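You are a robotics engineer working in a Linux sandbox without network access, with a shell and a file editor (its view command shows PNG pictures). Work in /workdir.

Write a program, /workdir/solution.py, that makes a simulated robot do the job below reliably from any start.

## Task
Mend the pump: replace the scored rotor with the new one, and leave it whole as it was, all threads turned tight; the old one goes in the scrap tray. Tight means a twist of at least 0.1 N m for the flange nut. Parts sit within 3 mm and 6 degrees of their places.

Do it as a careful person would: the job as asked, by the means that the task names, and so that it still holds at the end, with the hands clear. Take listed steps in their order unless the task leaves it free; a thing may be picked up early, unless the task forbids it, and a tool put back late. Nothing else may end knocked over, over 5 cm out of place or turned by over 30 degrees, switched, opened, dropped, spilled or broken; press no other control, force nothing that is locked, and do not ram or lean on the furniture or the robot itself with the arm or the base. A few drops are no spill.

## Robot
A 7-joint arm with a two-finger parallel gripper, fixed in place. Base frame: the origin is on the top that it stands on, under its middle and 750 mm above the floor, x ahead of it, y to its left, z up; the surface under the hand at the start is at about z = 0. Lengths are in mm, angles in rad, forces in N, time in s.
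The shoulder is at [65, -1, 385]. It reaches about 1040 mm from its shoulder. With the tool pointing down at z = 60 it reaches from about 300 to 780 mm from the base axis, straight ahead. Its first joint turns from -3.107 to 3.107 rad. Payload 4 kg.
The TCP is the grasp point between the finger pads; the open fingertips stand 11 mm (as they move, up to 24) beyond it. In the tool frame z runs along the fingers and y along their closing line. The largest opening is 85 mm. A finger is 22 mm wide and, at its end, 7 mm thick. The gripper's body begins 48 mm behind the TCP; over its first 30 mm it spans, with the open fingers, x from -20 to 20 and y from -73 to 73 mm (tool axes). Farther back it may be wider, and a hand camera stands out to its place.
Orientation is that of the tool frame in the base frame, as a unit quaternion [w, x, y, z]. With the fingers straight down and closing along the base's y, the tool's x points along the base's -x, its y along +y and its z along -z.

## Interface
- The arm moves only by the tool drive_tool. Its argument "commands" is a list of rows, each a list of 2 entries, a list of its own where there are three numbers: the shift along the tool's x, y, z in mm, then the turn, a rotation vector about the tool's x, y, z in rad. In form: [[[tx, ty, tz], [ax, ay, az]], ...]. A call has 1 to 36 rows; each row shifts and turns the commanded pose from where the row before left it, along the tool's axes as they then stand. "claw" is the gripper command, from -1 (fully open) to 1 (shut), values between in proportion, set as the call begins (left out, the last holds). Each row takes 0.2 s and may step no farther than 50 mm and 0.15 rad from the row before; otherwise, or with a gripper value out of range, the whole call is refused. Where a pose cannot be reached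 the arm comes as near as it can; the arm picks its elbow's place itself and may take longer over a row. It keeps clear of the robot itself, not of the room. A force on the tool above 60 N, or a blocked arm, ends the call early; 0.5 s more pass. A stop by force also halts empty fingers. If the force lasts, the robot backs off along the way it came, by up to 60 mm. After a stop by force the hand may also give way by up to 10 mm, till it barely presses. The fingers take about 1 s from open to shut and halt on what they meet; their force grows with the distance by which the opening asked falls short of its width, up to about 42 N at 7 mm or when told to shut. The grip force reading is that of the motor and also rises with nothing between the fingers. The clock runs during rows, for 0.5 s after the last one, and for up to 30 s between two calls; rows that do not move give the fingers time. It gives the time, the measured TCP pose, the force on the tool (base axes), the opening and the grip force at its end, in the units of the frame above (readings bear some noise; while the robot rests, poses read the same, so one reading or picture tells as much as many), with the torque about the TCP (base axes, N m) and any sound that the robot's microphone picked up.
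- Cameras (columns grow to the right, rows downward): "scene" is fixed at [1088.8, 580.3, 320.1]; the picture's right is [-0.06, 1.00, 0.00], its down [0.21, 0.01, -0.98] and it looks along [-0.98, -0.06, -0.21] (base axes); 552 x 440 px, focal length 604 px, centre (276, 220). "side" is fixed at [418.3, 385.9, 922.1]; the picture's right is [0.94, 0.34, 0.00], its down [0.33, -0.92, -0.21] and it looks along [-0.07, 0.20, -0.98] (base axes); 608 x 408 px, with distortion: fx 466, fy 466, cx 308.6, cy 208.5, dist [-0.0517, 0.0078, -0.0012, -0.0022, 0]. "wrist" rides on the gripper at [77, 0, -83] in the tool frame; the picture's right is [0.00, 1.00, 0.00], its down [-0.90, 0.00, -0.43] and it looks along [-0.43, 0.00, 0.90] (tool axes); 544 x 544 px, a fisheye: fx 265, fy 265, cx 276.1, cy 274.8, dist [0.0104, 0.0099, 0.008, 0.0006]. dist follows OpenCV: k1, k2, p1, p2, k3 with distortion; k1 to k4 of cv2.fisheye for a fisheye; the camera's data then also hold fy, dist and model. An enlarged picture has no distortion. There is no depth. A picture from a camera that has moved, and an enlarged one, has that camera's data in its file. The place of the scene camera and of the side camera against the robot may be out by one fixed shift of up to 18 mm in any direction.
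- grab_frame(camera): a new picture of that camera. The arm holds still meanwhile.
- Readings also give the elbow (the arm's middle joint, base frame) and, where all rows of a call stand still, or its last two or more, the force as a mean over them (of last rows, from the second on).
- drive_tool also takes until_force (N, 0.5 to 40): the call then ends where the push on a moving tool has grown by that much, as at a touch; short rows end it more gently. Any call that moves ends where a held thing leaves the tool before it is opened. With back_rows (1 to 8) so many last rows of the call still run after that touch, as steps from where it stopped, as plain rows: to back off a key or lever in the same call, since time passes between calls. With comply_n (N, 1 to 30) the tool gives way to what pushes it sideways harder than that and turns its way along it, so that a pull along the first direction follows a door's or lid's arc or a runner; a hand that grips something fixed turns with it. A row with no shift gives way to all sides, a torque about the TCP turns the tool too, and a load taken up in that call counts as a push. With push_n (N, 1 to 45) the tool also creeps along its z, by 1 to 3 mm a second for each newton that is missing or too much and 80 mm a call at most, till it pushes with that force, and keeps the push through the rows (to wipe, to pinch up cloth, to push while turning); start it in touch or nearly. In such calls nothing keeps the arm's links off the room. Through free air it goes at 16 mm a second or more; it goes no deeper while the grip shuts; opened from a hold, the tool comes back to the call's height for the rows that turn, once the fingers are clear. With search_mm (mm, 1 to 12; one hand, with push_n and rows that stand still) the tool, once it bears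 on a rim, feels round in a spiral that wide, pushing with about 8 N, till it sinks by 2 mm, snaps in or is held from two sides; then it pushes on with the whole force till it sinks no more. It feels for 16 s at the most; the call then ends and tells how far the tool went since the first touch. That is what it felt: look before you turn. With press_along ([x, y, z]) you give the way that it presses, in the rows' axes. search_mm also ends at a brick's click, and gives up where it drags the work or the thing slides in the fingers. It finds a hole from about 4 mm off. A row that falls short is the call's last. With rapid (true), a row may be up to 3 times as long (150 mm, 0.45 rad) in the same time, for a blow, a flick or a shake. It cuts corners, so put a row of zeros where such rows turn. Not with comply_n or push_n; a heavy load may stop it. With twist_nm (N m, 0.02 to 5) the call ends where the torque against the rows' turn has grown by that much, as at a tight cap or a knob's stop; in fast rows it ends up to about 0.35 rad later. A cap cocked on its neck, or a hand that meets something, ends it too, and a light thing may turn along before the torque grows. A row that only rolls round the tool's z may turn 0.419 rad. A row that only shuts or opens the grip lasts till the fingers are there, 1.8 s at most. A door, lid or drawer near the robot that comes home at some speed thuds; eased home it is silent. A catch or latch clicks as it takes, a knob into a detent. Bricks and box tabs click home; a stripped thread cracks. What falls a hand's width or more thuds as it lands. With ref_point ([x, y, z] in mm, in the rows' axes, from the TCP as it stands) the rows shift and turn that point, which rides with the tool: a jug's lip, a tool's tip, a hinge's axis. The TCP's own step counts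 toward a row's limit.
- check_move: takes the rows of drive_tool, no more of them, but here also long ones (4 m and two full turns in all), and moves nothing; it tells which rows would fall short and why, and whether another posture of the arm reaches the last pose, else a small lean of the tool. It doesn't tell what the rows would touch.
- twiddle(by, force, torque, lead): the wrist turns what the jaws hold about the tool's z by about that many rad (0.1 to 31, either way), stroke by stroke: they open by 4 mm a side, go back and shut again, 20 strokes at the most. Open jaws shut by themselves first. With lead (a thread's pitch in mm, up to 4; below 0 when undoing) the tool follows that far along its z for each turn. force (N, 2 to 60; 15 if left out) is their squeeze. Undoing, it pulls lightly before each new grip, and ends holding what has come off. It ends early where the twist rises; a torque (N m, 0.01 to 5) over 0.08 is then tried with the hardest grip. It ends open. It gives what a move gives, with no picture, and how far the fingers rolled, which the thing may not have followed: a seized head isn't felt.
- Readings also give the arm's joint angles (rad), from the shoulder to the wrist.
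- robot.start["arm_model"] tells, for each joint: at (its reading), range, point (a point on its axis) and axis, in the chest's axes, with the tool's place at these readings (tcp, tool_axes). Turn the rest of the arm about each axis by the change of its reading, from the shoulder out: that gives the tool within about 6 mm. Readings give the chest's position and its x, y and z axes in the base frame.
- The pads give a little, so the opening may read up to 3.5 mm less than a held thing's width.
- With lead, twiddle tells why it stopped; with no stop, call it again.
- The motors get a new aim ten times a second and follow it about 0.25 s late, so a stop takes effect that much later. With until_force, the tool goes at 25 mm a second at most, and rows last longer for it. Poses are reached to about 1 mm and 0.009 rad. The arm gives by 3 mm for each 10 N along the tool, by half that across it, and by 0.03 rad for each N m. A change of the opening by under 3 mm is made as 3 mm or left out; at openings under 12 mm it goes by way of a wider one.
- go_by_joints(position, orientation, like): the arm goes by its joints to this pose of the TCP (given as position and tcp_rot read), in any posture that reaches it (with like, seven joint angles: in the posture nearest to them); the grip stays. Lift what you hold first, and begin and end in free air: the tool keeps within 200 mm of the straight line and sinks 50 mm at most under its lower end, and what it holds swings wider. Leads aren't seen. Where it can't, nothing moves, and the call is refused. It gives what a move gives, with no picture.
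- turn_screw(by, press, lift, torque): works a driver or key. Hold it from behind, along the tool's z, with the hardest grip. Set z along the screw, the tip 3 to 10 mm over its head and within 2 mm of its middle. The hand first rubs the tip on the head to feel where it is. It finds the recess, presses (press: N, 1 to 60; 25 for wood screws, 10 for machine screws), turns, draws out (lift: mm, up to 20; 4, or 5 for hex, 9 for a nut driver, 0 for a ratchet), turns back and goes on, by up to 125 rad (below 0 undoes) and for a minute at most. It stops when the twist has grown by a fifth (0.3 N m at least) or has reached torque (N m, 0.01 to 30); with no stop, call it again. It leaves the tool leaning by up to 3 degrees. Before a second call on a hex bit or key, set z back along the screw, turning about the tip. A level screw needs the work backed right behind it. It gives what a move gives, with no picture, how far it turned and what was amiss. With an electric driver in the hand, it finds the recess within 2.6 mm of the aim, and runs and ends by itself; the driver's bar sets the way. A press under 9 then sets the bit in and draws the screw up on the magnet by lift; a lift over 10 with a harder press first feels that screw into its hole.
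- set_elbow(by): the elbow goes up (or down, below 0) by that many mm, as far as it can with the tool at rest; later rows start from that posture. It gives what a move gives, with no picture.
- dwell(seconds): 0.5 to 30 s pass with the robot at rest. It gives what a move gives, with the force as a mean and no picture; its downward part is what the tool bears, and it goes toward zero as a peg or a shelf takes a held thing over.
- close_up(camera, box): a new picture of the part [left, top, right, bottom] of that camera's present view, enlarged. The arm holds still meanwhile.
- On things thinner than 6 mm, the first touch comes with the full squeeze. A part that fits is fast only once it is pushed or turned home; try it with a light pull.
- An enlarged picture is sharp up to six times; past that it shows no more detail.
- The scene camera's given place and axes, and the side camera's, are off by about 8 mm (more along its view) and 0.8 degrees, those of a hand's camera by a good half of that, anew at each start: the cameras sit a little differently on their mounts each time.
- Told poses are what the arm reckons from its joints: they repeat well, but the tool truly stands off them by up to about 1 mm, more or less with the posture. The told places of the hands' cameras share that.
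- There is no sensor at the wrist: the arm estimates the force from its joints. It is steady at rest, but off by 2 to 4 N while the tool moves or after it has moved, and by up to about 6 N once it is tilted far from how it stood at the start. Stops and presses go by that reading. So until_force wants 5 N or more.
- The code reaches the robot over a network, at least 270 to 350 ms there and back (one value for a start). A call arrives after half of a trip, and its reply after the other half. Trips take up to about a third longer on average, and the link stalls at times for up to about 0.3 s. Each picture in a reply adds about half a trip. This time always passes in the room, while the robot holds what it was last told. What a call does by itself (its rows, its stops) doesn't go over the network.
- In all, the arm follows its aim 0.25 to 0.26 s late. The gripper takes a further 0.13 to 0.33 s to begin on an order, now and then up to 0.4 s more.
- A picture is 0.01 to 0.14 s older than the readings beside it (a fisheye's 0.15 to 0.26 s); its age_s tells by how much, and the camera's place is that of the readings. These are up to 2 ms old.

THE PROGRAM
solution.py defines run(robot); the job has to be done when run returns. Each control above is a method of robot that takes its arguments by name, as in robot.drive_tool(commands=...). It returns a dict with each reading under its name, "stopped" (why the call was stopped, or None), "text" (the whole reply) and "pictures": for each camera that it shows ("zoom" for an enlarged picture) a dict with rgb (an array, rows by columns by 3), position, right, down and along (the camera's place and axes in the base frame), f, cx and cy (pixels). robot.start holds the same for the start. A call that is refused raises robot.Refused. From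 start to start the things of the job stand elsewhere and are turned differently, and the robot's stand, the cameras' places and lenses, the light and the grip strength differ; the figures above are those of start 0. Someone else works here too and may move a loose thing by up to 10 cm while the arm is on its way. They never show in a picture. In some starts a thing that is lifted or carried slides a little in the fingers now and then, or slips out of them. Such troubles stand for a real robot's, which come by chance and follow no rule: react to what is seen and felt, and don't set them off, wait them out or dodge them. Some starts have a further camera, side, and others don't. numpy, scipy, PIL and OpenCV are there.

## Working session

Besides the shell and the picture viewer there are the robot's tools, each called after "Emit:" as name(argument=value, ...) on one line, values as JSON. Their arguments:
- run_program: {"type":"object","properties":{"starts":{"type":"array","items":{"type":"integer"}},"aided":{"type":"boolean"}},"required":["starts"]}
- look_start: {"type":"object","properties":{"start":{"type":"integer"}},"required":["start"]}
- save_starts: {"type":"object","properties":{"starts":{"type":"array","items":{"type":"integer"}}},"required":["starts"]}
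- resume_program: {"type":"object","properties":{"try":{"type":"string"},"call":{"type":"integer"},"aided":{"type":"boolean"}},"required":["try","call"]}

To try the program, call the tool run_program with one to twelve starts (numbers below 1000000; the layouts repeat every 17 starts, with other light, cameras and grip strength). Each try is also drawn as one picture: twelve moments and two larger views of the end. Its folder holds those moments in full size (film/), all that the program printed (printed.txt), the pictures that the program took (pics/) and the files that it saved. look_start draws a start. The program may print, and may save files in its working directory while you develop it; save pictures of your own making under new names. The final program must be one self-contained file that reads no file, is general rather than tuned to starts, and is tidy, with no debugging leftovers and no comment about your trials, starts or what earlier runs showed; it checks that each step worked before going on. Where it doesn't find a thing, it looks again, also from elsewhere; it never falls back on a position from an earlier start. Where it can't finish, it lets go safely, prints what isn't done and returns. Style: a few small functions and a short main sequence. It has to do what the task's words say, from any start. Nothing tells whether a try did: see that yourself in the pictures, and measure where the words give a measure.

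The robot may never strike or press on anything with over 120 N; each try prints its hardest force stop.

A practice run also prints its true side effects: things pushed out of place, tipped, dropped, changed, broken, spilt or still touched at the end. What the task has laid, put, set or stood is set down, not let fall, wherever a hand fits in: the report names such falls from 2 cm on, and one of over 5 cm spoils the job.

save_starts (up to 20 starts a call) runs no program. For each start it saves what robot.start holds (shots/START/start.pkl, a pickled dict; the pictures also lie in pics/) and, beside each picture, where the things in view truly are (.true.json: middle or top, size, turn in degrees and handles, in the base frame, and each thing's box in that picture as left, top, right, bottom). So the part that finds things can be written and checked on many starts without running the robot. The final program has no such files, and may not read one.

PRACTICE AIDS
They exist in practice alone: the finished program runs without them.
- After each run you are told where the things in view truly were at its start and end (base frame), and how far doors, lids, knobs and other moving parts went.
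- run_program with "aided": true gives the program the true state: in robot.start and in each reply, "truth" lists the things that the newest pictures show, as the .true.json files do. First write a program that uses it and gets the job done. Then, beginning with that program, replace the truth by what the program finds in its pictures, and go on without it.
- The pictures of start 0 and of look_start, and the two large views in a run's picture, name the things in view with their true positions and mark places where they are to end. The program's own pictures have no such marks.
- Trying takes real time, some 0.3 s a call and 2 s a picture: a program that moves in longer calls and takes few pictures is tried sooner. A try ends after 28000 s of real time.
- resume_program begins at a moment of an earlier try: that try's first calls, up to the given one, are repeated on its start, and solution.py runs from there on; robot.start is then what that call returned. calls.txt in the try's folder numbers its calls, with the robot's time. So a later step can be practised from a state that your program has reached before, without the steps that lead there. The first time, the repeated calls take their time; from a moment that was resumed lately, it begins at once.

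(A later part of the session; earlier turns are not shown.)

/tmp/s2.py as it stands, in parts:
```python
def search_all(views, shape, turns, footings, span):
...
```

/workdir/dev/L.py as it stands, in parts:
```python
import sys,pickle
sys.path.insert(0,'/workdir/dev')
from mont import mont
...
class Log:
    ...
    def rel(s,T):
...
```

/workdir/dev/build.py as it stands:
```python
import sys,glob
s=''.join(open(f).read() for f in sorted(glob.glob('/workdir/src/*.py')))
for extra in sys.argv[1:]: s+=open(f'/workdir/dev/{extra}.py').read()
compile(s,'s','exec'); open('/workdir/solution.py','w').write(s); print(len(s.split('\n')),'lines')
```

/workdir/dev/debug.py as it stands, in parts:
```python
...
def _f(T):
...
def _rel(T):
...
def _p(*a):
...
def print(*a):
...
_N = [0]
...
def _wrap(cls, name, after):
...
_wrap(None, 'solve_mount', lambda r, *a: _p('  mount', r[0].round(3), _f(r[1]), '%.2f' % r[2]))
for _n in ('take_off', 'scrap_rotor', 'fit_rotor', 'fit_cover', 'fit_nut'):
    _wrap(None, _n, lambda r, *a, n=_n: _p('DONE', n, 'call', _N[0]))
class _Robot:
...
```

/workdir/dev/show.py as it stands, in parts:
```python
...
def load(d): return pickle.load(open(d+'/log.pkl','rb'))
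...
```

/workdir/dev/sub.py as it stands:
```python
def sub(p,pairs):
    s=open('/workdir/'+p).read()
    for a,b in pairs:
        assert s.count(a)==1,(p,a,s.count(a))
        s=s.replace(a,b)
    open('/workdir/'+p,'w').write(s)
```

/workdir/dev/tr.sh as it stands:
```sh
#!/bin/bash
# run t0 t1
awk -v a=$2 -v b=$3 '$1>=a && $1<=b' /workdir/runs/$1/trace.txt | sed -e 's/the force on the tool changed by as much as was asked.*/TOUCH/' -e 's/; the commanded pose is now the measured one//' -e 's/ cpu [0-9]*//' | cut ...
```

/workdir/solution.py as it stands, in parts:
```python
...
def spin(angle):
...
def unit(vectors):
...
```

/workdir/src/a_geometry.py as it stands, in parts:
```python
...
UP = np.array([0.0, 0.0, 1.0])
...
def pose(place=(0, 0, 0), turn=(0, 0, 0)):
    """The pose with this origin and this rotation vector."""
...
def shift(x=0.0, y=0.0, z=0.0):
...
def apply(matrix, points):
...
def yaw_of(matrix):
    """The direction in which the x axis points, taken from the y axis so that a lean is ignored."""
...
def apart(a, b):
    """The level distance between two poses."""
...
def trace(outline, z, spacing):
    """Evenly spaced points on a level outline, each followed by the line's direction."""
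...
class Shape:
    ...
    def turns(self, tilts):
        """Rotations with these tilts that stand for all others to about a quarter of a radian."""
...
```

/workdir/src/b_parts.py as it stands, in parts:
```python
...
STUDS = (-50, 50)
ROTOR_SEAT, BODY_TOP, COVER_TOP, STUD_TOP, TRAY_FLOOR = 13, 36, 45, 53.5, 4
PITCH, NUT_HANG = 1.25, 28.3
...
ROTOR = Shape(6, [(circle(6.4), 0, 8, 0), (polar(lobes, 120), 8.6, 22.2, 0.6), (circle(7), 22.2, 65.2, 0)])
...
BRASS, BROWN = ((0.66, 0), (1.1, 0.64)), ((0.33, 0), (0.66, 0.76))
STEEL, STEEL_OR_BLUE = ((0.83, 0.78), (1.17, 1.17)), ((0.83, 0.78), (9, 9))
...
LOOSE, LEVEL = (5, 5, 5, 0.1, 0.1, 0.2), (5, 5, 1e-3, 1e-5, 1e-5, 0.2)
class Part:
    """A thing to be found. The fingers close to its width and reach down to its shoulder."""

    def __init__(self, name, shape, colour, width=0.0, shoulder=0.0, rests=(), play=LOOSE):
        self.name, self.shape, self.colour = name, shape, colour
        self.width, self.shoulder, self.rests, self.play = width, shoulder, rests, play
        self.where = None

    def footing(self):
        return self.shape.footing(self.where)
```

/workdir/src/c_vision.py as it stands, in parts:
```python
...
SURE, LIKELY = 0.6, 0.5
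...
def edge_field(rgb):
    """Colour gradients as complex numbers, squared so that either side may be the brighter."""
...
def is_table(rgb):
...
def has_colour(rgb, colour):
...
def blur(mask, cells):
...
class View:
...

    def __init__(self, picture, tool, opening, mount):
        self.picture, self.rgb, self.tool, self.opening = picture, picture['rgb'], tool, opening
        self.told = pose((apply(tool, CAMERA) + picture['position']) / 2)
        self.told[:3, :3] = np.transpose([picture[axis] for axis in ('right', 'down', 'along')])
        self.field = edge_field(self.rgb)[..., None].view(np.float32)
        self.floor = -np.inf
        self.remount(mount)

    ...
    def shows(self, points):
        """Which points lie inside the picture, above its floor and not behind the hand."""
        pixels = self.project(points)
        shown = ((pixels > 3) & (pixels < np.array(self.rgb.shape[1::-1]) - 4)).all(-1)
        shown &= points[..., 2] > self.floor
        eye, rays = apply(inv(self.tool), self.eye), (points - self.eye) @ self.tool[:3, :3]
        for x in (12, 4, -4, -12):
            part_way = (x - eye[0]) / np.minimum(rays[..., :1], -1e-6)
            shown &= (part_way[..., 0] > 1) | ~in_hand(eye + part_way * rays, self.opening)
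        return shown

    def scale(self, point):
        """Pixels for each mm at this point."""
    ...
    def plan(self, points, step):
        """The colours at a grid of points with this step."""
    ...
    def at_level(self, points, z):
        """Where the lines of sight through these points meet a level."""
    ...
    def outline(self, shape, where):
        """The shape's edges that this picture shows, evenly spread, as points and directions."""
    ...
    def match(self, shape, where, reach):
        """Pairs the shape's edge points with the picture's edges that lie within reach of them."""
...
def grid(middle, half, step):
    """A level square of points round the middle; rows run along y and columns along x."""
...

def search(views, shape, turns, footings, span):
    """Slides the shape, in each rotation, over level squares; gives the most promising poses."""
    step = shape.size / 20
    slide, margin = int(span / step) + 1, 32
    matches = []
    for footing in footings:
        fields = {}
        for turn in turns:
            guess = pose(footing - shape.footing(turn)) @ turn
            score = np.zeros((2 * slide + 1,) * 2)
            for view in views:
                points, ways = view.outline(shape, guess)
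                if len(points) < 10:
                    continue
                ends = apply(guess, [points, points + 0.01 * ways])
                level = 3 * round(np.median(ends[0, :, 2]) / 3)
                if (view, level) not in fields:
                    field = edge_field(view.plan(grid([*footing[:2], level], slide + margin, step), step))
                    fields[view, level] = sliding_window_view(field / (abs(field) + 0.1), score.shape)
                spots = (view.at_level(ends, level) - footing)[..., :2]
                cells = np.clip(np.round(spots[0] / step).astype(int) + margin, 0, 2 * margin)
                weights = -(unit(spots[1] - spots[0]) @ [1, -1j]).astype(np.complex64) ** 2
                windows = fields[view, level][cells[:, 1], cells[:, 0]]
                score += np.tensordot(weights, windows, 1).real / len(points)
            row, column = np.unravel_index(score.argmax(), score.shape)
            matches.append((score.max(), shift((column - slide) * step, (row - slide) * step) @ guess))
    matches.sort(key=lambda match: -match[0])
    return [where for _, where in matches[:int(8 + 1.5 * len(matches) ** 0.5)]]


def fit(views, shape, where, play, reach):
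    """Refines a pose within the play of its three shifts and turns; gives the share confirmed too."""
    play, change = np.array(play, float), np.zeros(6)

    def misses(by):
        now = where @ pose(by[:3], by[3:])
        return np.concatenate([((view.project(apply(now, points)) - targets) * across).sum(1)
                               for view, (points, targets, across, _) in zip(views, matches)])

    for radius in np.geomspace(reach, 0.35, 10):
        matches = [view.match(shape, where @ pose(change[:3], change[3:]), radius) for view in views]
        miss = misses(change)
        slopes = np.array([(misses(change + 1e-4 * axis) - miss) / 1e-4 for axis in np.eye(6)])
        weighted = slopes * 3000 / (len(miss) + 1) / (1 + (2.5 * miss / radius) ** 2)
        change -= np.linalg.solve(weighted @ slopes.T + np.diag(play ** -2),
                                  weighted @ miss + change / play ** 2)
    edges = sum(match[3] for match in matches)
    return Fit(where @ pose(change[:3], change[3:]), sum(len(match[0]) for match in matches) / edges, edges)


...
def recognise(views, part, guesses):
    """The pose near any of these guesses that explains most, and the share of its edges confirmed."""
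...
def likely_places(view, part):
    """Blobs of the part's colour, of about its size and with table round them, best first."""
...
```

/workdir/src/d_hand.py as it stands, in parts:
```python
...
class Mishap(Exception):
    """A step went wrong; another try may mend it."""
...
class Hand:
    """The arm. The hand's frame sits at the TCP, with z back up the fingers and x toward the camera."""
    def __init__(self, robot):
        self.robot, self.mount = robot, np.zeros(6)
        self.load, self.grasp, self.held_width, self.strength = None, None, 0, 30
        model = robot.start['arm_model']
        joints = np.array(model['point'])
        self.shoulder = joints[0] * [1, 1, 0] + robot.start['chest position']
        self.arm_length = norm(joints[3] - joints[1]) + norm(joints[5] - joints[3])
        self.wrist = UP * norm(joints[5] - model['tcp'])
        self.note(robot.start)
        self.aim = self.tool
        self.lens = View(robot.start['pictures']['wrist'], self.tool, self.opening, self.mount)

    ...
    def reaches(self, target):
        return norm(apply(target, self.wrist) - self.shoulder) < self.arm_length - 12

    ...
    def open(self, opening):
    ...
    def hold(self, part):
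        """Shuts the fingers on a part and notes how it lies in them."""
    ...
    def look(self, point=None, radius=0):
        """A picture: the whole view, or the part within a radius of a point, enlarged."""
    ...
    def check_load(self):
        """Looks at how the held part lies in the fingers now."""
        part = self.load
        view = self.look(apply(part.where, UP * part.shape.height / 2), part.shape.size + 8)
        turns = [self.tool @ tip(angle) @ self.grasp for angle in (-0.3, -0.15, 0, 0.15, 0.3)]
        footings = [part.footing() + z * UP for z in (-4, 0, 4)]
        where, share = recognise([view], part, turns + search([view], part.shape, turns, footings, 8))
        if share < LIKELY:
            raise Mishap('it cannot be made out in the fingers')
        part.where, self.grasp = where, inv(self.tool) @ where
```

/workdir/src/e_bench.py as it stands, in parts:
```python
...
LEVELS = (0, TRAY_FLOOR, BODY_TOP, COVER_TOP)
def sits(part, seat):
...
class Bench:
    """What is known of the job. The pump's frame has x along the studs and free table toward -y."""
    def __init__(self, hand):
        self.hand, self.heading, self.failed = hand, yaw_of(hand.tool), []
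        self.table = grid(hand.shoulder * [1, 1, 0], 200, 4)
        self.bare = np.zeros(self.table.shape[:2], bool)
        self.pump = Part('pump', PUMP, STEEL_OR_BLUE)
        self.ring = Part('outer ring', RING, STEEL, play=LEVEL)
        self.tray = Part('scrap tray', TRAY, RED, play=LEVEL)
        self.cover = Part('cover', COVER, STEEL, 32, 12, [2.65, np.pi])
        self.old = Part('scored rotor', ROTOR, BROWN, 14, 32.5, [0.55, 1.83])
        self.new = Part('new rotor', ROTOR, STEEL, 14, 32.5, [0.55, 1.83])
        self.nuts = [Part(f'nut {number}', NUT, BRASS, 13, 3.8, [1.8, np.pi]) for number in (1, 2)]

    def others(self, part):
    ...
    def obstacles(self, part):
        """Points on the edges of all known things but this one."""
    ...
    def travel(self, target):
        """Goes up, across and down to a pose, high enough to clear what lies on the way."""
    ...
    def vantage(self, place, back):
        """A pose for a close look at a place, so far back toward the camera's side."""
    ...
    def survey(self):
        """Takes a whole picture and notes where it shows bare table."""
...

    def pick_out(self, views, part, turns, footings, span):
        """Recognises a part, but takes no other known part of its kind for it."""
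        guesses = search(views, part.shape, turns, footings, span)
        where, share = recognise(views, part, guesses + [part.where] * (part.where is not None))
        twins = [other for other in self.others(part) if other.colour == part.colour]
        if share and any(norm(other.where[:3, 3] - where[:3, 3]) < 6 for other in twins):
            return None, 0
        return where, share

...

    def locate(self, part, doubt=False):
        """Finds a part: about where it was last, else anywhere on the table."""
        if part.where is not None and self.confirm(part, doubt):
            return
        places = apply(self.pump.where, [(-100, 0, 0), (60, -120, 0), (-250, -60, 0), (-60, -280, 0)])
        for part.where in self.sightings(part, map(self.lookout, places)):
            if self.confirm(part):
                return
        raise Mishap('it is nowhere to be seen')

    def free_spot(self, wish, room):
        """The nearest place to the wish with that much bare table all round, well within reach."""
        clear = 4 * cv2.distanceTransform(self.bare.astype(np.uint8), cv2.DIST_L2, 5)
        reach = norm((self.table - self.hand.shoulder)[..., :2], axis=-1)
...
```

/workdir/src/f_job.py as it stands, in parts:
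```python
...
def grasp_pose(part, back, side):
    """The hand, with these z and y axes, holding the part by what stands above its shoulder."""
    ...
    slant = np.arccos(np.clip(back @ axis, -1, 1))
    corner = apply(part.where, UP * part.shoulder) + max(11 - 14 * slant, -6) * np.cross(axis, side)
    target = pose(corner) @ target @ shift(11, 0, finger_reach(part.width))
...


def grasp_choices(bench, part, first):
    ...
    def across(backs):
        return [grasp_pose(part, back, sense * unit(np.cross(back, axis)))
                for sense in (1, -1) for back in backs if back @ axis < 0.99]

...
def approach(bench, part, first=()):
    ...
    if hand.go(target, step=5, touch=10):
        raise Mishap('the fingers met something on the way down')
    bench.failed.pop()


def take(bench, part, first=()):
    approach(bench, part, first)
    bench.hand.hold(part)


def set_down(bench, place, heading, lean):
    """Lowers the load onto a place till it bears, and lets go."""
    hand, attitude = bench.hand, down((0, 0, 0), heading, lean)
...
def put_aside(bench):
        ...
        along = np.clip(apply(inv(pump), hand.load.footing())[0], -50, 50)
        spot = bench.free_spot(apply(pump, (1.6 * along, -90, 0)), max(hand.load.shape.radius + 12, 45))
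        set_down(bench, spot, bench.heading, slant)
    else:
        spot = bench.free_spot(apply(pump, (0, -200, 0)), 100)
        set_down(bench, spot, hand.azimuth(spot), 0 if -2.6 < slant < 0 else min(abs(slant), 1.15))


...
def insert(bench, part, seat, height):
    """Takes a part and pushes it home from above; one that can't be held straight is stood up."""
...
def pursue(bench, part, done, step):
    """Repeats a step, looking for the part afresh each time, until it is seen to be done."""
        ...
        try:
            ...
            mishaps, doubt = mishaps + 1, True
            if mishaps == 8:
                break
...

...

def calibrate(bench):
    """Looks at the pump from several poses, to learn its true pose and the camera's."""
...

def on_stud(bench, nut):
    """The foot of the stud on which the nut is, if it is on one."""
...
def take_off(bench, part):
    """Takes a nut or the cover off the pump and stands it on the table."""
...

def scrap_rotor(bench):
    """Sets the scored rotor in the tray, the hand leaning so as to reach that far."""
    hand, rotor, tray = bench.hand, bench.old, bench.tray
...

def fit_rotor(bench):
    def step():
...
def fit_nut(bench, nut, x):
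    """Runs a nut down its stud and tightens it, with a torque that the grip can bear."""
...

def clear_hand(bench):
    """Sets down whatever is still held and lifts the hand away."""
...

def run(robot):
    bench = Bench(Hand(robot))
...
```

```bash
cd /workdir; ls shots; cat > /tmp/e.py <<'E'
import sys; sys.path.insert(0,'dev')
from sub import sub
s=open('src/f_job.py').read()
i=s.index('def run(robot):')
s=s[:i]+'''STEPS = [find_pump, calibrate_camera, find_rotor_and_tray, take_off_nuts, take_off_cover,
         scrap_old_rotor, fit_new_rotor, fit_cover, fit_nuts]


def run(robot):
    bench, to_do = Bench(Hand(robot)), list(STEPS)
    try:
        while to_do:
            to_do[0](bench)
            to_do.pop(0)
        print('The pump is mended.')
    except (Mishap, robot.Refused) as trouble:
        names = ', '.join(step.__name__.replace('_', ' ') for step in to_do)
        print(f'Stopped, as {trouble}. Not done: {names}.')
    clear_hand(bench)
'''
open('src/f_job.py','w').write(s)
sub('src/f_job.py',[('def calibrate(bench)','def calibrate_camera(bench)'),('def scrap_rotor(','def scrap_old_rotor('),('def fit_rotor(','def fit_new_rotor('),
('def on_stud(bench, nut):','''def find_rotor_and_tray(bench):
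    for part in (bench.new, bench.tray):
        pursue(bench, part, lambda: True, None)


def on_stud(bench, nut):'''),
('def scrap_old_rotor(','''def take_off_nuts(bench):
    for nut in bench.nuts:
        take_off(bench, nut)


def take_off_cover(bench):
    take_off(bench, bench.cover)


def scrap_old_rotor('''),
('def clear_hand(','''def fit_nuts(bench):
    for nut, x in zip(bench.nuts, STUDS):
        fit_nut(bench, nut, x)


def clear_hand(''')])
sub('dev/debug.py',[("""for _n in ('take_off', 'scrap_rotor', 'fit_rotor', 'fit_cover', 'fit_nut'):
    _wrap(None, _n, lambda r, *a, n=_n: _p('DONE', n, 'call', _N[0]))""",
"""_wrap(None, 'pursue', lambda r, b, p, *a: _p('DONE', p.name, 'call', _N[0]))
_wrap(None, 'plan_grasp', lambda r, b, p, *a: _p('  plan', _rel(r), 'in part', _f(inv(p.where) @ r), 'call', _N[0]))
_wrap(Hand, 'jaws', lambda r, h, w: w or _p('  shut', r['width'], r['grip_force'], r['force'], _rel(h.tool)))""")])
E
python3 /tmp/e.py
cat > dev/mkresume.py <<'E'
"""mkresume.py RUN CALL STEP [part=u,v,z ...]: writes dev/resume.py with the state at that call"""
import sys,base64,zlib,os,re
sys.path.insert(0,'/workdir/dev')
from L import *
run,call,step=sys.argv[1],int(sys.argv[2]),sys.argv[3]
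g=Log(run); start=int(run.split('start')[1].split('_')[0])
st=pickle.load(open(f'/workdir/shots/{start%1000000}/start.pkl','rb'))
model=st['arm_model']; chest=st['chest position']
table=grid((np.array(model['point'][0])*[1,1,0]+chest)*[1,1,0],200,4); bare=np.zeros(table.shape[:2],bool)
W={'cover':g.P@shift(z=36),'scored rotor':g.P@shift(z=13),'nut 1':g.P@shift(-50,0,45),'nut 2':g.P@shift(50,0,45)}
for i,e in enumerate(g.L):
    if e['call']>call: break
    mount=e['mount']
    if e['pic'].get('model')=='fisheye':
        v=g.v(i); sh=v.shows(table)&(norm(table-v.eye,axis=-1)<1.8*v.eye[2]); bare[sh]=is_table(v.plan(table,4))[sh]
    for n,r,*_ in e['res']:
        if r[1]>0.5 and n!='pump': W[n]=r[0]
for l in open(f'/workdir/runs/{run}/trace.txt'):
    m=re.match(r'\d+  DROP (.*) \[(\S+) (\S+) (\S+) .* call (\d+)',l)
    if m and call-3<=int(m[5])<=call: W[m[1]]=g.P@shift(*map(float,m.groups()[1:4]))
for a in sys.argv[4:]:
    n,p=a.split('='); W[n]=g.P@shift(*map(float,p.split(',')))
W['pump']=g.P
print({n:g.rel(w) for n,w in W.items()})
blob=base64.b64encode(zlib.compress(pickle.dumps((model,mount.tolist(),{n:w.tolist() for n,w in W.items()},np.packbits(bare).tobytes())))).decode()
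open('/workdir/dev/resume.py','w').write(f'''

import base64 as _b64, zlib as _z
_model, _mount, _W, _bare = _pk.loads(_z.decompress(_b64.b64decode({blob!r})))
_N[0] = {call}
def _restore(bench):
    bench.hand.mount = np.array(_mount)
    for p in [bench.pump, bench.ring, bench.tray, bench.cover, bench.old, bench.new, *bench.nuts]:
        if p.name in _W: p.where = np.array(_W[p.name])
    bench.heading = yaw_of(bench.pump.where) - np.pi / 2
    bench.bare[:] = np.unpackbits(np.frombuffer(_bare, np.uint8))[:bench.bare.size].reshape(bench.bare.shape)
_names = [s.__name__ for s in STEPS]; _a, _b = ({step!r}.split(':') + [_names[-1]])[:2]
STEPS[:] = [_restore] + STEPS[_names.index(_a):_names.index(_b) + 1]
_run1 = run
def run(robot):
    r = robot.dwell(seconds=0.5); r = dict(r); r['pictures'] = robot.grab_frame(camera='wrist')['pictures']; r['arm_model'] = _model; r['stopped'] = None
    _N[0] += 2
    class R:
        start, Refused = r, robot.Refused
        def __getattr__(s, n): return getattr(robot, n)
    _run1(R())
''')
os.system('python3 /workdir/dev/build.py debug resume')
E
sed -n 172,178p runs/018_start12/calls.txt; python3 dev/mkresume.py 018_start12 175 take_off_nuts:take_off_nuts
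```

```text
0
1
10
11
12
13
14
15
16
2
3
4
5
6
7
8
9
172 635.8 s dwell
173 636.1 s close_up
174 640.2 s drive_tool
175 641.4 s drive_tool
176 643.0 s drive_tool
177 648.3 s drive_tool
178 650.1 s drive_tool
1165 lines
{'cover': '[0.0 0.0 36.0 y0.0 t0.0]', 'scored rotor': '[0.0 0.0 13.0 y0.0 t0.0]', 'nut 1': '[-76.2 -84.1 -0.9 y24.9 t0.1]', 'nut 2': '[49.2 -36.7 64.1 y0.0 t0.0]', 'new rotor': '[-83.5 86.9 0.4 y37.0 t0.2]', 'scrap tray': '[200.2 19.7 -0.0 y-0.1 t0.0]', 'pump': '[0.0 0.0 0.0 y0.0 t0.0]'}
```

```bash
cd /workdir; cat > /tmp/e.py <<'E'
import sys; sys.path.insert(0,'dev')
from sub import sub
sub('src/f_job.py',[('''        return [grasp_pose(part, back, sense * unit(np.cross(back, axis)))
                for sense in (1, -1) for back in backs if back @ axis < 0.99]''',
'''        return [grasp_pose(part, back, unit(np.cross(back, axis))) @ spin(half)
                for half in (0, np.pi) for back in backs if back @ axis < 0.99]''')])
sub('dev/mkresume.py',[("STEPS[:] = [_restore]","_MAXM = 2\nSTEPS[:] = [_restore]")])
E
python3 /tmp/e.py; sed -i 's/if mishaps == 8/if mishaps == 8/' src/f_job.py; python3 dev/mkresume.py 018_start12 175 take_off_nuts:take_off_nuts; sed -i 's/if mishaps == 8/if mishaps == 2/' solution.py
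```

```text
1166 lines
{'cover': '[0.0 0.0 36.0 y0.0 t0.0]', 'scored rotor': '[0.0 0.0 13.0 y0.0 t0.0]', 'nut 1': '[-76.2 -84.1 -0.9 y24.9 t0.1]', 'nut 2': '[49.2 -36.7 64.1 y0.0 t0.0]', 'new rotor': '[-83.5 86.9 0.4 y37.0 t0.2]', 'scrap tray': '[200.2 19.7 -0.0 y-0.1 t0.0]', 'pump': '[0.0 0.0 0.0 y0.0 t0.0]'}
```

Emit:
resume_program(try="018_start12", call=175)

```text
start 12: the program ran to its end; ended at 740 s after 49 calls; force stops 0; side effects: none; picture: runs/019_start12/film.png
truly, at the start (base frame, mm): new rotor middle [240.0, 575.0, 33.0], turned 82.0 degrees; pump cover middle [361.0, 573.0, 49.0], turned 45.0 degrees; flange nut middle [325.0, 537.0, 51.0], turned 45.0 degrees; flange nut middle [396.0, 608.0, 51.0], turned 45.0 degrees; scored rotor middle [361.0, 573.0, 46.0], turned 45.0 degrees; pump scrap top [488.0, 728.0, 4.0], turned 45.0 degrees; red flat connector middle [32.0, 294.0, 8.0], turned -45.0 degrees; blue flat connector middle [67.0, 258.0, 8.0], turned -45.0 degrees; leaflet middle [130.0, 724.0, 133.0], turned 35.0 degrees; yellow flat connector middle [103.0, 223.0, 8.0], turned -45.0 degrees
truly, at the end (base frame, mm): new rotor middle [240.0, 575.0, 33.0], turned 82.0 degrees; pump cover middle [360.0, 573.0, 49.0], turned 45.0 degrees; flange nut middle [366.0, 459.0, 5.0], turned -50.0 degrees; flange nut middle [501.0, 433.0, 5.0], turned -47.0 degrees; scored rotor middle [361.0, 573.0, 46.0], turned 45.0 degrees; pump scrap top [488.0, 728.0, 4.0], turned 45.0 degrees; scrap tray middle [488.0, 728.0, 16.0], turned 45.0 degrees
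737 The pump is mended.
cpu 17
```

```bash
cd /workdir; dev/tr.sh 019_start12 0 9999 220; dev/tr.sh 018_start12 630 1000 220
```

```text
655   see nut 1 [0, 1] n 8 [-76.2 -84.0 -1.5 y24.8 t0.2] 0.89 call 184
655 DONE nut 1 call 184
663   see nut 2 [2, 3] n 8 None 0.00 call 190
673   see nut 2 [4, 5] n 50 [47.3 -40.1 5.2 y-14.7 t0.4] 0.78 call 197
694   see nut 2 [6, 7] n 8 [47.3 -40.1 5.5 y-14.6 t0.4] 0.88 call 203
697   plan [47.2 -46.8 36.0 y90.0 t31.5] in part [1.7 -6.5 30.4 y104.6 t31.5] call 205
712   shut 13.2 25.6 [3.4, -0.4, 1.8] [47.0 -46.9 35.4 y90.1 t31.3]
712  hold nut 2 [-9.7 -0.2 -29.0 y-107.1 t31.3] w 13.2 25.6 call 210
724    call 215 [-7.0 -198.3 29.4 y-0.5 t31.7] F [0.2, 3.1, 2.1] w 13.2 25.4 stopped in row 12: TOUCH
737   see nut 2 [9, 10] n 8 [0.6 -197.9 -0.8 y-31.5 t0.3] 0.86 call 223
737 DONE nut 2 call 223
737 !! The pump is mended.
632    call 169 [50.0 -0.7 85.8 y-172.2 t0.0] F [2.3, 0.9, -1.3] w 12.8 26.0 it has come off its thread and is still held ['fingers rolled: -11.519']
633  hold nut 2 [-0.1 -0.1 -28.1 y90.0 t0.0] w 12.8 25.2 call 170
636   see nut 2 [45] n 18 [49.7 -0.3 63.1 y-82.4 t0.4] 0.92 call 173
636   grasp [-0.2 -0.4 -28.2 y89.7 t0.4]
640  DROP nut 2 [49.2 -36.7 64.1 y174.5 t0.2] call 174
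641 !! nut 2: dropped on purpose
655   see nut 2 [46, 47] n 50 [47.1 -40.0 5.0 y-14.4 t0.3] 0.78 call 183
676   see nut 2 [48, 49] n 8 [47.2 -40.2 5.3 y45.5 t0.1] 0.87 call 189
690 !! nut 2: the fingers missed it
701   see nut 2 [51, 52] n 50 [48.5 -39.0 5.0 y-12.7 t0.2] 0.79 call 205
727   see nut 2 [53, 54] n 8 [48.5 -39.6 6.1 y-12.3 t0.3] 0.89 call 211
741 !! nut 2: the fingers missed it
752   see nut 2 [56, 57] n 50 [49.0 -38.6 4.8 y-12.5 t0.2] 0.80 call 227
774   see nut 2 [58, 59] n 8 [48.8 -38.7 4.6 y-12.1 t0.1] 0.90 call 233
788 !! nut 2: the fingers missed it
799   see nut 2 [61, 62] n 50 [49.0 -36.9 5.4 y-14.4 t0.3] 0.79 call 249
820   see nut 2 [63, 64] n 8 [48.9 -36.6 4.7 y45.6 t0.1] 0.89 call 255
834 !! nut 2: the fingers missed it
845   see nut 2 [66, 67] n 50 [49.5 -34.4 4.9 y-12.8 t0.3] 0.79 call 271
867   see nut 2 [68, 69] n 8 [49.6 -34.6 5.3 y-12.8 t0.2] 0.90 call 277
881 !! nut 2: the fingers missed it
892   see nut 2 [71, 72] n 50 [50.1 -34.0 5.7 y-12.6 t0.2] 0.80 call 293
914   see nut 2 [73, 74] n 8 [50.1 -33.7 5.0 y47.2 t0.3] 0.87 call 299
927 !! nut 2: the fingers missed it
938   see nut 2 [76, 77] n 50 [51.3 -32.4 5.0 y-11.5 t0.4] 0.78 call 315
961   see nut 2 [78, 79] n 8 [51.3 -32.3 4.9 y-11.7 t0.2] 0.88 call 321
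975 !! nut 2: the fingers missed it
975 !! Stopped: the nut 2 did not get to its place. Not done: take off the nuts, take off the cover, scrap the scored rotor, fit the new rotor, fit the cover, tighten the nuts.
```

```bash
cd /workdir; cat > /tmp/a.py <<'E'
import sys,time; sys.path.insert(0,'dev')
from L import *
exec(open('/tmp/s2.py').read())
mode=sys.argv[1]
for name,ids,tr,col in (('018_start7',(78,79),(-2.5,-10.8,27.5,3.5,9,53),STEEL),('018_start8',(56,57),(9.1,-10,39.3,-16,9,42),BROWN),('018_start10',(70,71),(8,11.3,38.6,-17,-8,42),BROWN)):
    g=Log(name); vs=[g.v(i) for i in ids]
    for v in vs:
        sc=v.scale(g.P[:3,3]+36*UP)
        m=(blur(has_colour(v.rgb,col),1.5*sc)*4).clip(0,1)
        v.heed=m if mode=='1' else m*0+1
    t=time.process_time()
    M=search_all(vs,ROTOR,ROTOR.turns(np.arange(0.25,3,0.25)),[g.P[:3,3]+21*UP],20)
    print(mode,name,len(M),time.process_time()-t,[round(float(M[i][0]),2) for i in (0,10,50,115,300,1000)], [g.rel(M[i][1]) for i in (0,3,10)])
    n=0
    for i,(sc,w) in enumerate(M):
        w=inv(g.P)@w
        if norm(w[:3,3]-tr[:3])<9 and norm(apply(w,UP*32.6)-tr[3:])<9 and n<5: print(i,round(sc,2),g.rel(g.P@w)); n+=1
    w,s=recognise(vs,Part('x',ROTOR,col),[m[1] for m in M[:55]]); print('  ->',g.rel(w),s)
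E
export OMP_NUM_THREADS=1; python3 /tmp/a.py 0 > /tmp/o0 & python3 /tmp/a.py 1 > /tmp/o1; wait;  cat /tmp/o0 /tmp/o1
```

```text
0 018_start7 1005 2.951889017 [0.71, 0.64, 0.59, 0.54, 0.48, 0.26] ['[45.8 -26.9 37.2 y143.4 t71.6]', '[-17.7 6.4 29.2 y-33.1 t43.0]', '[4.4 0.7 29.3 y-84.7 t43.0]']
38 0.6 [-0.3 -13.2 28.3 y120.1 t43.0]
80 0.56 [-3.0 -13.2 27.8 y74.9 t43.0]
83 0.56 [1.1 -14.6 29.2 y106.9 t43.0]
  -> [-2.5 -10.8 27.5 y122.3 t38.6] 0.6481802426343154
0 018_start8 1005 3.0424248499999997 [0.7, 0.63, 0.57, 0.54, 0.48, 0.21] ['[10.2 -20.6 83.9 y60.6 t157.6]', '[11.3 -19.3 77.4 y64.5 t143.2]', '[-9.9 -12.2 22.6 y-5.4 t14.3]']
6 0.66 [9.1 -11.7 39.5 y142.1 t85.9]
20 0.6 [9.1 -11.7 41.1 y143.1 t85.9]
92 0.55 [9.1 -11.7 40.3 y147.7 t85.9]
182 0.51 [9.1 -11.7 41.8 y144.2 t85.9]
225 0.5 [8.8 -8.6 45.3 y139.7 t100.3]
  -> [9.1 -10.1 39.4 y143.0 t86.5] 0.6078431372549019
0 018_start10 1005 3.157917941999999 [0.9, 0.6, 0.53, 0.49, 0.43, 0.14] ['[7.5 12.8 39.5 y-145.7 t85.9]', '[7.5 12.8 41.5 y-142.3 t85.9]', '[41.1 19.3 54.5 y-128.9 t114.6]']
0 0.9 [7.5 12.8 39.5 y-145.7 t85.9]
1 0.87 [7.5 10.0 40.3 y-140.2 t85.9]
2 0.76 [7.5 10.0 41.1 y-144.8 t85.9]
3 0.74 [7.5 12.8 41.5 y-142.3 t85.9]
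4 0.66 [7.2 15.3 45.7 y-154.4 t100.3]
  -> [8.0 11.3 38.6 y-146.0 t84.8] 0.62708719851577
1 018_start7 1005 2.969912801 [0.69, 0.63, 0.56, 0.52, 0.46, 0.25] ['[45.8 -26.9 37.2 y143.4 t71.6]', '[-21.2 4.7 29.3 y-24.7 t43.0]', '[48.1 -26.1 36.5 y134.9 t71.6]']
69 0.55 [-0.3 -13.2 28.3 y120.1 t43.0]
94 0.53 [1.1 -14.6 29.2 y106.9 t43.0]
112 0.52 [-4.4 -11.8 27.8 y74.9 t43.0]
  -> [-16.6 -31.3 25.9 y94.3 t64.5] 0.27176220806794055
1 018_start8 1005 2.921899922999999 [0.45, 0.39, 0.32, 0.29, 0.24, 0.1] ['[0.7 -1.3 22.6 y160.6 t14.3]', '[-24.7 -16.3 38.4 y60.0 t71.6]', '[-24.7 -16.3 38.6 y54.1 t71.6]']
5 0.41 [9.1 -11.7 39.5 y142.1 t85.9]
23 0.36 [10.5 -13.0 41.1 y143.1 t85.9]
25 0.35 [10.5 -7.5 40.3 y147.7 t85.9]
31 0.34 [8.8 -8.6 45.3 y139.7 t100.3]
50 0.32 [8.8 -8.6 46.0 y136.9 t100.3]
  -> [9.5 -10.5 39.3 y143.1 t84.6] 0.5524017467248908
1 018_start10 1005 2.877883208 [0.66, 0.46, 0.31, 0.26, 0.21, 0.08] ['[7.5 12.8 39.5 y-145.7 t85.9]', '[8.9 11.4 41.5 y-142.3 t85.9]', '[13.6 5.4 45.3 y-162.6 t100.3]']
0 0.66 [7.5 12.8 39.5 y-145.7 t85.9]
1 0.61 [8.9 11.4 40.3 y-140.2 t85.9]
2 0.58 [7.5 10.0 41.1 y-144.8 t85.9]
3 0.54 [8.9 11.4 41.5 y-142.3 t85.9]
4 0.51 [8.6 16.7 43.7 y-145.7 t100.3]
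  -> [8.0 11.3 38.6 y-146.0 t84.8] 0.62708719851577
```

```bash
cd /workdir; cat > /tmp/a.py <<'E'
import sys,time; sys.path.insert(0,'dev')
from L import *
ims=[]
for run,call in (('018_start5',194),('018_start3',491),('018_start0',506),('018_start12',200)):
    g=Log(run); start=int(run.split('start')[1])
    st=pickle.load(open(f'shots/{start}/start.pkl','rb'))
    model=st['arm_model']; chest=st['chest position']; sh0=(np.array(model['point'][0])*[1,1,0]+chest)*[1,1,0]
    table=apply(g.P,grid((0,0,0),130,4)); bare=np.zeros(table.shape[:2],bool); seen=bare.copy(); rgb=np.zeros(table.shape,np.uint8)
    for i,e in enumerate(g.L):
        if e['call']>call: break
        if e['pic'].get('model')=='fisheye':
            v=g.v(i); sh=v.shows(table)&(norm(table-v.eye,axis=-1)<1.8*v.eye[2]); p=v.plan(table,4); bare[sh]=is_table(p)[sh]; seen|=sh; rgb[sh]=p[sh]
    im=rgb[:,:,::-1].copy(); im[seen&~bare]=im[seen&~bare]//2+np.array([0,0,127],np.uint8)
    r=norm(table-sh0,axis=-1); im[(abs(r-380)<2)|(abs(r-670)<2)|(abs(r-480)<2)]=255
    ims.append(cv2.resize(im[::-1],None,fx=2,fy=2,interpolation=0))
    print(np.array(model['range']).round(2))
cv2.imwrite('/tmp/m.png',np.vstack([np.hstack(ims[i:i+2]) for i in (0,2)]))
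print(np.array(model['point']),model['tcp'])
E
python3 /tmp/a.py | tail -16
```

```text
 [-2.04  2.04]
 [-3.05  3.05]]
[[-3.05  3.05]
 [-2.2   2.2 ]
 [-3.05  3.05]
 [ 0.03  2.53]
 [-3.05  3.05]
 [-2.04  2.04]
 [-3.05  3.05]]
[[  60.     0.  -128.3]
 [  65.1   -1.6    0. ]
 [  96.8   80.4  191.3]
 [ 116.   165.5  382.9]
 [ 137.4  344.   277.2]
 [ 151.3  434.1  223.4]
 [ 151.1  434.2   56. ]] [151.1, 434.2, -86.1]
```

View /tmp/m.png

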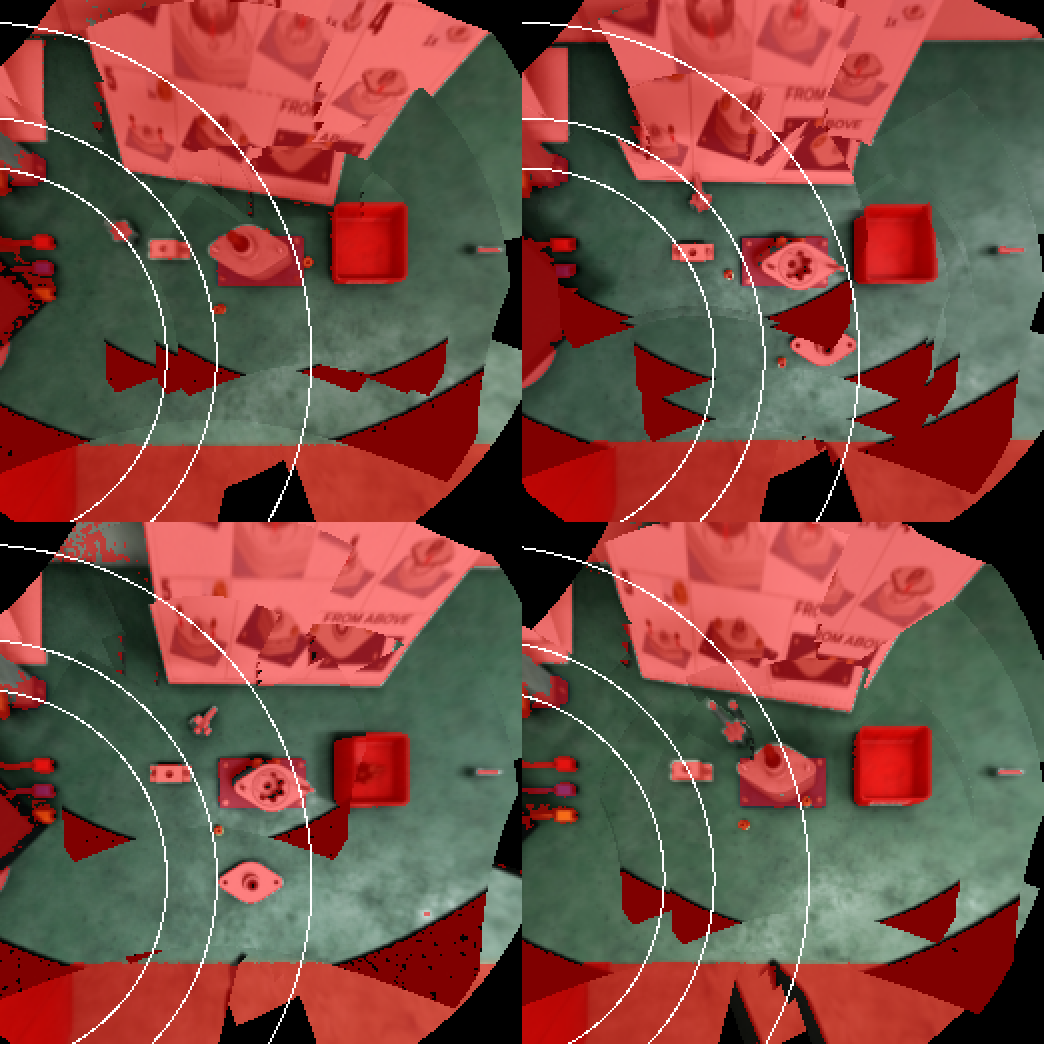

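```bash
cd /workdir; cat > /tmp/a.py <<'E'
import sys,time; sys.path.insert(0,'dev')
from L import *
for s in range(17):
    st=pickle.load(open(f'shots/{s}/start.pkl','rb')); p=st['pictures']['wrist']; im=p['rgb'].max(-1)
    yy,xx=np.mgrid[:im.shape[0],:im.shape[1]]; r=np.hypot(xx-p['cx'],yy-p['cy']); top=yy<p['cy']
    prof=[np.median(im[top&(abs(r-k)<1)]) for k in range(260,370,2)]
    k=260+2*np.argmax(np.array(prof)<14)
    print(s,im.shape,p.get('model'),round(p['f']),k,round(k/p['f'],2))
E
python3 /tmp/a.py
```

```text
0 (544, 544) fisheye 265 312 1.18
1 (544, 544) fisheye 265 312 1.18
2 (544, 544) fisheye 265 312 1.18
3 (544, 544) fisheye 265 312 1.18
4 (544, 544) fisheye 265 312 1.18
5 (544, 544) fisheye 265 312 1.18
6 (544, 544) fisheye 265 312 1.18
7 (544, 544) fisheye 265 312 1.18
8 (544, 544) fisheye 265 312 1.18
9 (544, 544) fisheye 265 314 1.18
10 (544, 544) fisheye 265 312 1.18
11 (544, 544) fisheye 265 312 1.18
12 (544, 544) fisheye 265 312 1.18
13 (544, 544) fisheye 265 312 1.18
14 (544, 544) fisheye 265 312 1.18
15 (544, 544) fisheye 265 312 1.18
16 (544, 544) fisheye 265 312 1.18
```

```bash
cd /workdir; python3 - <<'E'
import sys; sys.path.insert(0,'dev')
from L import *
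g=Log('018_start0')
for i in (1,5,12,20,50,60,81):
    p=g.L[i]['pic']; print(i,p.get('model'),p['f'],p['cx'],p['cy'],g.v(i).rgb.shape)
E
cat > /tmp/e.py <<'E'
import sys; sys.path.insert(0,'dev')
from sub import sub
s=open('src/c_vision.py').read()
i,j=s.index('def search('),s.index('def fit(')
s=s[:i]+'''def search(views, shape, turns, footings, span):
    """Slides the shape, in each rotation, over level squares; gives the most promising poses."""
    step = shape.size / 20
    slide, margin = int(span / step) + 1, 32
    tallest = max((np.ptp(shape.rims[:, :3] @ turn[2, :3]) for turn in turns), default=0)
    heights, matches = 3 * step * np.arange(tallest / step / 3 + 1), []
    for footing in footings:
        layers = [grid(footing + height * UP, slide + margin, step) for height in heights]
        fields = np.array([[edge_field(view.plan(layer, step)) for layer in layers] for view in views])
        stacks = sliding_window_view(fields / (abs(fields) + 0.1), (2 * slide + 1,) * 2, (2, 3))
        for turn in turns:
            guess = pose(footing - shape.footing(turn)) @ turn
            score = np.zeros((2 * slide + 1,) * 2)
            for view, stack in zip(views, stacks):
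                points, ways = view.outline(shape, guess)
                if len(points) < 10:
                    continue
                ends = apply(guess, [points, points + 0.01 * ways])
                layer = abs(ends[0, :, 2:] - footing[2] - heights).argmin(1)
                spots = (view.at_level(ends, footing[2] + heights[layer, None]) - footing)[..., :2]
                cells = np.clip(np.round(spots[0] / step).astype(int) + margin, 0, 2 * margin)
                weights = -(unit(spots[1] - spots[0]) @ [1, -1j]).astype(np.complex64) ** 2
                score += np.tensordot(weights, stack[layer, cells[:, 1], cells[:, 0]], 1).real / len(points)
            row, column = np.unravel_index(score.argmax(), score.shape)
            matches.append((score.max(), shift((column - slide) * step, (row - slide) * step) @ guess))
    matches.sort(key=lambda match: -match[0])
    return [where for _, where in matches[:int(5 + 2.5 * len(matches) ** 0.5)]]


'''+s[j:]
open('src/c_vision.py','w').write(s)
E
python3 /tmp/e.py
```

```text
1 None 767.4 997.8 65.0 (544, 544, 3)
5 None 995.2 128.9 73.6 (544, 544, 3)
12 None 316.2 401.9 282.9 (544, 544, 3)
20 None 463.3 289.7 468.5 (544, 544, 3)
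50 None 845.6 298.1 155.0 (544, 544, 3)
60 None 838.1 299.9 150.3 (544, 544, 3)
81 None 1045.5 304.6 333.4 (544, 544, 3)
```

```bash
cd /workdir; cat > /tmp/e.py <<'E'
import sys; sys.path.insert(0,'dev')
from sub import sub
sub('src/c_vision.py',[('''        """Which points lie inside the picture, above its floor and not behind the hand."""''',
'''        """Which points lie in the picture and the lens's circle, above the floor, not behind the hand."""'''),
('''        shown &= points[..., 2] > self.floor
''','''        shown &= (unit(points - self.eye) @ self.to_camera[2, :3] > 0.46) & (points[..., 2] > self.floor)
'''),
('''    def __init__(self, picture, tool, opening, mount):''','''    def __init__(self, picture, tool, opening, mount):''')])
sub('src/b_parts.py',[('''    """A thing to be found. The fingers close to its width and reach down to its shoulder."""

    def __init__(self, name, shape, colour, width=0.0, shoulder=0.0, rests=(), play=LOOSE):
        self.name, self.shape, self.colour = name, shape, colour
        self.width, self.shoulder, self.rests, self.play = width, shoulder, rests, play
''','''    """A thing to be found, and its pose as last seen.

    The fingers close to its width and reach down to its shoulder. On a flat top it comes to rest
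    at one of its tilts; against other things it may lie at any tilt short of its tumble.
    """

    def __init__(self, name, shape, colour, width=0.0, shoulder=0.0, tilts=(0,), tumble=0.0, play=LOOSE):
        self.name, self.shape, self.colour, self.play = name, shape, colour, play
        self.width, self.shoulder, self.tilts, self.tumble = width, shoulder, tilts, tumble
'''),
('ROTOR_SEAT, BODY_TOP, COVER_TOP, STUD_TOP, TRAY_FLOOR = 13, 36, 45, 53.5, 4','ROTOR_SEAT, CAVITY_FLOOR, BODY_TOP, COVER_TOP, STUD_TOP, TRAY_FLOOR = 13, 21, 36, 45, 53.5, 4')])
sub('src/d_hand.py',[('''        return norm(apply(target, self.wrist) - self.shoulder) < self.arm_length - 12''',
'''        wrist = apply(target, self.wrist) - self.shoulder
        return norm(wrist[:2]) > 260 and norm(wrist) < self.arm_length - 12''')])
s=open('src/e_bench.py').read()
i,j=s.index('    def pick_out('),s.index('    def locate(')
s=s[:i]+'''    def two_views(self, point, radius):
        """Enlarged pictures of a point from two sides, with the fingers out of the way."""
        views = []
        for back in (60, 0):
            self.travel(self.vantage(point, back))
            if self.hand.opening < 80:
                self.hand.open(85)
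            views.append(self.hand.look(point, radius))
        return views

    def pick_out(self, views, part, turns, footings, span):
        """Recognises a part, but takes no other known part of its kind for it."""
        guesses = search(views, part.shape, turns, footings, span)
        where, share = recognise(views, part, guesses + [part.where] * (part.where is not None))
        twins = [other for other in self.others(part) if other.colour == part.colour]
        if share and any(norm(other.where[:3, 3] - where[:3, 3]) < 6 for other in twins):
            return None, 0
        return where, share

    def examine(self, part):
        """Looks closely where the part should be; notes its pose and tells whether it is there."""
        shape = part.shape
        views = self.two_views(part.middle(), shape.size + 8)
        if sits(part, self.pump.where @ shift(z=ROTOR_SEAT)):
            for view in views:
                view.floor = BODY_TOP - 4
        turns = [part.where @ turn for turn in shape.turns([0])]
        where, share = self.pick_out(views, part, turns, [part.footing()], 8)
        if share > LIKELY:
            part.where = where
        return share > LIKELY

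    def look_round(self, part):
        """Seeks the part round its noted place: at rest, then in the pump, then lying anyhow."""
        shape, place, best = part.shape, part.footing() * [1, 1, 0], LIKELY
        views = self.two_views(place + 30 * UP, shape.size + 50)
        askew = shape.turns(np.arange(0.25, part.tumble, 0.25))
        trials = [(shape.turns(part.tilts), [place + z * UP for z in LEVELS], 50),
                  (askew, [place + z * UP for z in range(0, 70, 12)], 50)]
        if shape is ROTOR and apart(part.where, self.pump.where) < 70:
            cavity = [apply(self.pump.where, z * UP) for z in (ROTOR_SEAT, CAVITY_FLOOR)]
            trials.insert(1, (shape.turns([0]) + askew, cavity, 20))
        for turns, footings, span in trials:
            where, share = self.pick_out(views, part, turns, footings, span)
            if share > best:
                part.where, best = where, share
            if best > SURE:
                return

    def sightings(self, part, lookouts):
        """Poses at which the part seems to be, as seen from one high pose after another."""
        shape = part.shape
        turns, levels = shape.turns(part.tilts), LEVELS[::2] if part.tumble else [0]
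        for lookout in lookouts:
            self.travel(lookout)
            for place in likely_places(self.survey(), part)[:6]:
                self.travel(lookout)
                view = self.hand.look(place, shape.size + 35)
                footings = [view.at_level(place, z + shape.height / 3) * [1, 1, 0] + z * UP for z in levels]
                where, share = self.pick_out([view], part, turns, footings, 10 + shape.size / 2)
                if share > LIKELY and 280 < norm((where[:3, 3] - self.hand.shoulder)[:2]) < 950:
                    yield where

    def confirm(self, part, doubt=False):
        """Whether the part is at or near its noted place; in doubt, the look round comes first."""
        if not doubt and self.examine(part):
            return True
        self.look_round(part)
        return self.examine(part)

'''+s[j:]
i=s.index('    def free_spot(')
s=s[:i]+'''    def free_spot(self, wish, room, nearest):
        """A place near the wish and within reach that has, if it can be, so much bare table round it."""
        reach = norm((self.table - self.hand.shoulder)[..., :2], axis=-1)
        clear = 4 * cv2.distanceTransform(self.bare.astype(np.uint8), cv2.DIST_L2, 5)
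        spots, clear = (each[(reach > nearest) & (reach < 670)] for each in (self.table, clear))
        clear = np.minimum(clear, KDTree(self.obstacles(self.hand.load)[:, :2]).query(spots[:, :2])[0])
        best = (norm(spots - wish, axis=1) + 30 * np.maximum(room - clear, 0)).argmin()
        if clear[best] < 0.6 * room:
            raise Mishap('there is no free table to set it on')
        return spots[best]
'''
open('src/e_bench.py','w').write(s)
sub('src/e_bench.py',[("COVER, STEEL, 32, 12, [2.65, np.pi])","COVER, STEEL, 32, 12, tumble=1.1)"),
("BROWN, 14, 32.5, [0.55, 1.83])","BROWN, 14, 32.5, (0, 0.6, 1.85), 2.6)"),("STEEL, 14, 32.5, [0.55, 1.83])","STEEL, 14, 32.5, (0, 0.6, 1.85), 2.6)"),
("BRASS, 13, 3.8, [1.8, np.pi])","BRASS, 13, 3.8, (0, 1.8, np.pi), 3)")])
sub('src/b_parts.py',[('''    def footing(self):
''','''    def middle(self):
        return apply(self.where, UP * self.shape.height / 2)

    def footing(self):
''')])
sub('src/d_hand.py',[("self.look(apply(part.where, UP * part.shape.height / 2), part.shape.size + 8)","self.look(part.middle(), part.shape.size + 8)")])
sub('src/f_job.py',[("max(11 - 14 * slant, -6)","max(11 - 14 * slant, -5)"),
('''        raise Mishap('the fingers met something on the way down')
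    bench.failed.pop()
''','''        raise Mishap('the fingers met something on the way down')
'''),
('''    bench.hand.hold(part)


def set_down''','''    bench.hand.hold(part)
    bench.failed.pop()


def set_down'''),
("max(hand.load.shape.radius + 12, 45))","max(hand.load.shape.radius + 12, 45), 380)"),
("bench.free_spot(apply(pump, (0, -200, 0)), 100)","bench.free_spot(apply(pump, (0, -230, 0)), 100, 560)")])
E
python3 /tmp/e.py; python3 dev/build.py debug; sed -n 1,200p dev/bench.py | head -60; ls dev
```

```text
1165 lines
import sys,time,glob; sys.path.insert(0,'dev')
import L
from L import *
PARTS={'nut':Part('n',NUT,BRASS,13,3.8,[1.8,np.pi]),'cover':Part('c',COVER,STEEL,32,12,[2.65]),'new rotor':Part('r',ROTOR,STEEL,14,32.5,[.55,1.83]),'scored rotor':Part('o',ROTOR,BROWN,14,32.5,[.55,1.83])}
def cases(kind):
    out=[]
    for name in ['014_start14','015_start14','015_start2','015_start4','015_start6']:
        lg=Log(name)
        for i,e in enumerate(lg.L):
            for n,(T,s),ids,fo,span in e['res']:
                n=n.rstrip(' 12')
                if n not in PARTS: continue
                if name=='015_start2' and i in(14,22,29,36): T,s=lg.P@shift(-124.5,-49,0)@spin(np.radians(-155)),1
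                if name=='014_start14' and i==75: T,s=[r[1][0] for r in lg.L[81]['res']][0],1
                far=len(ids)==1 and e['tool'][2,3]>300
                if kind=='far' and far and s>0.6: out.append((lg,ids,n,T,fo,span))
                if kind=='false' and far and s<0.6: out.append((lg,ids,n,None,fo,span))
                if kind=='near' and len(ids)==2 and s>0.6: out.append((lg,ids,n,T,fo,span))
    return out
def run(kind,only=None,every=1,verbose=False):
    rng=np.random.default_rng(0); ok=[]; sh=[]; t=time.time()
    for lg,ids,n,T,fo,span in [c for c in cases(kind) if only is None or only in c[2]][::every]:
        part=PARTS[n]; views=[lg.v(i) for i in ids]; turns=part.shape.turns([0,*part.rests])
        if kind=='near':
            f=part.shape.footing(T); span=20; fo=[np.r_[f[:2]+rng.uniform(-15,15,2),f[2]+z] for z in(rng.uniform(-3,3),20)]
        W,s=recognise(views,part,search(views,part.shape,turns,fo,span))
        good=T is not None and W is not None and norm(W[:3,3]-T[:3,3])<(3 if kind=='near' else 8) and W[:3,2]@T[:3,2]>0.98
        ok.append(good); sh.append(s)
        if verbose or (not good and T is not None): print('   ',lg.name,ids,n,lg.rel(T),lg.rel(W),'%.2f'%s)
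    print(kind,only,sum(ok),'/',len(ok),np.sort(sh).round(2),'%.0fs'%(time.time()-t),flush=True)
if __name__=='__main__':
    for a in sys.argv[1:]:
        L.STEPS,L.SAT,L.KEEP,L.SPIN=eval(a); print('==',a)
        run('far'); run('near','rotor',3)
L.py
a.png
aided1.py
b.png
bench.py
bench2.py
bench3.py
build.py
c.png
core.py
debug.py
drop.py
heldlog.py
lib0.py
m_scene0.png
m_scene1.png
m_side0.png
m_side1.png
m_wrist0.png
m_wrist1.png
mkresume.py
mont.py
mounts.pkl
resume.py
show.py
sub.py
t1.py
t10.py
t11.py
t12.py
t2.py
t3.py
t4.py
t5.py
t6.py
t7.py
t8.py
t9.py
tr.sh
u1.py
u2.py
u3.py
u4.py
u5.py
v0.py
```

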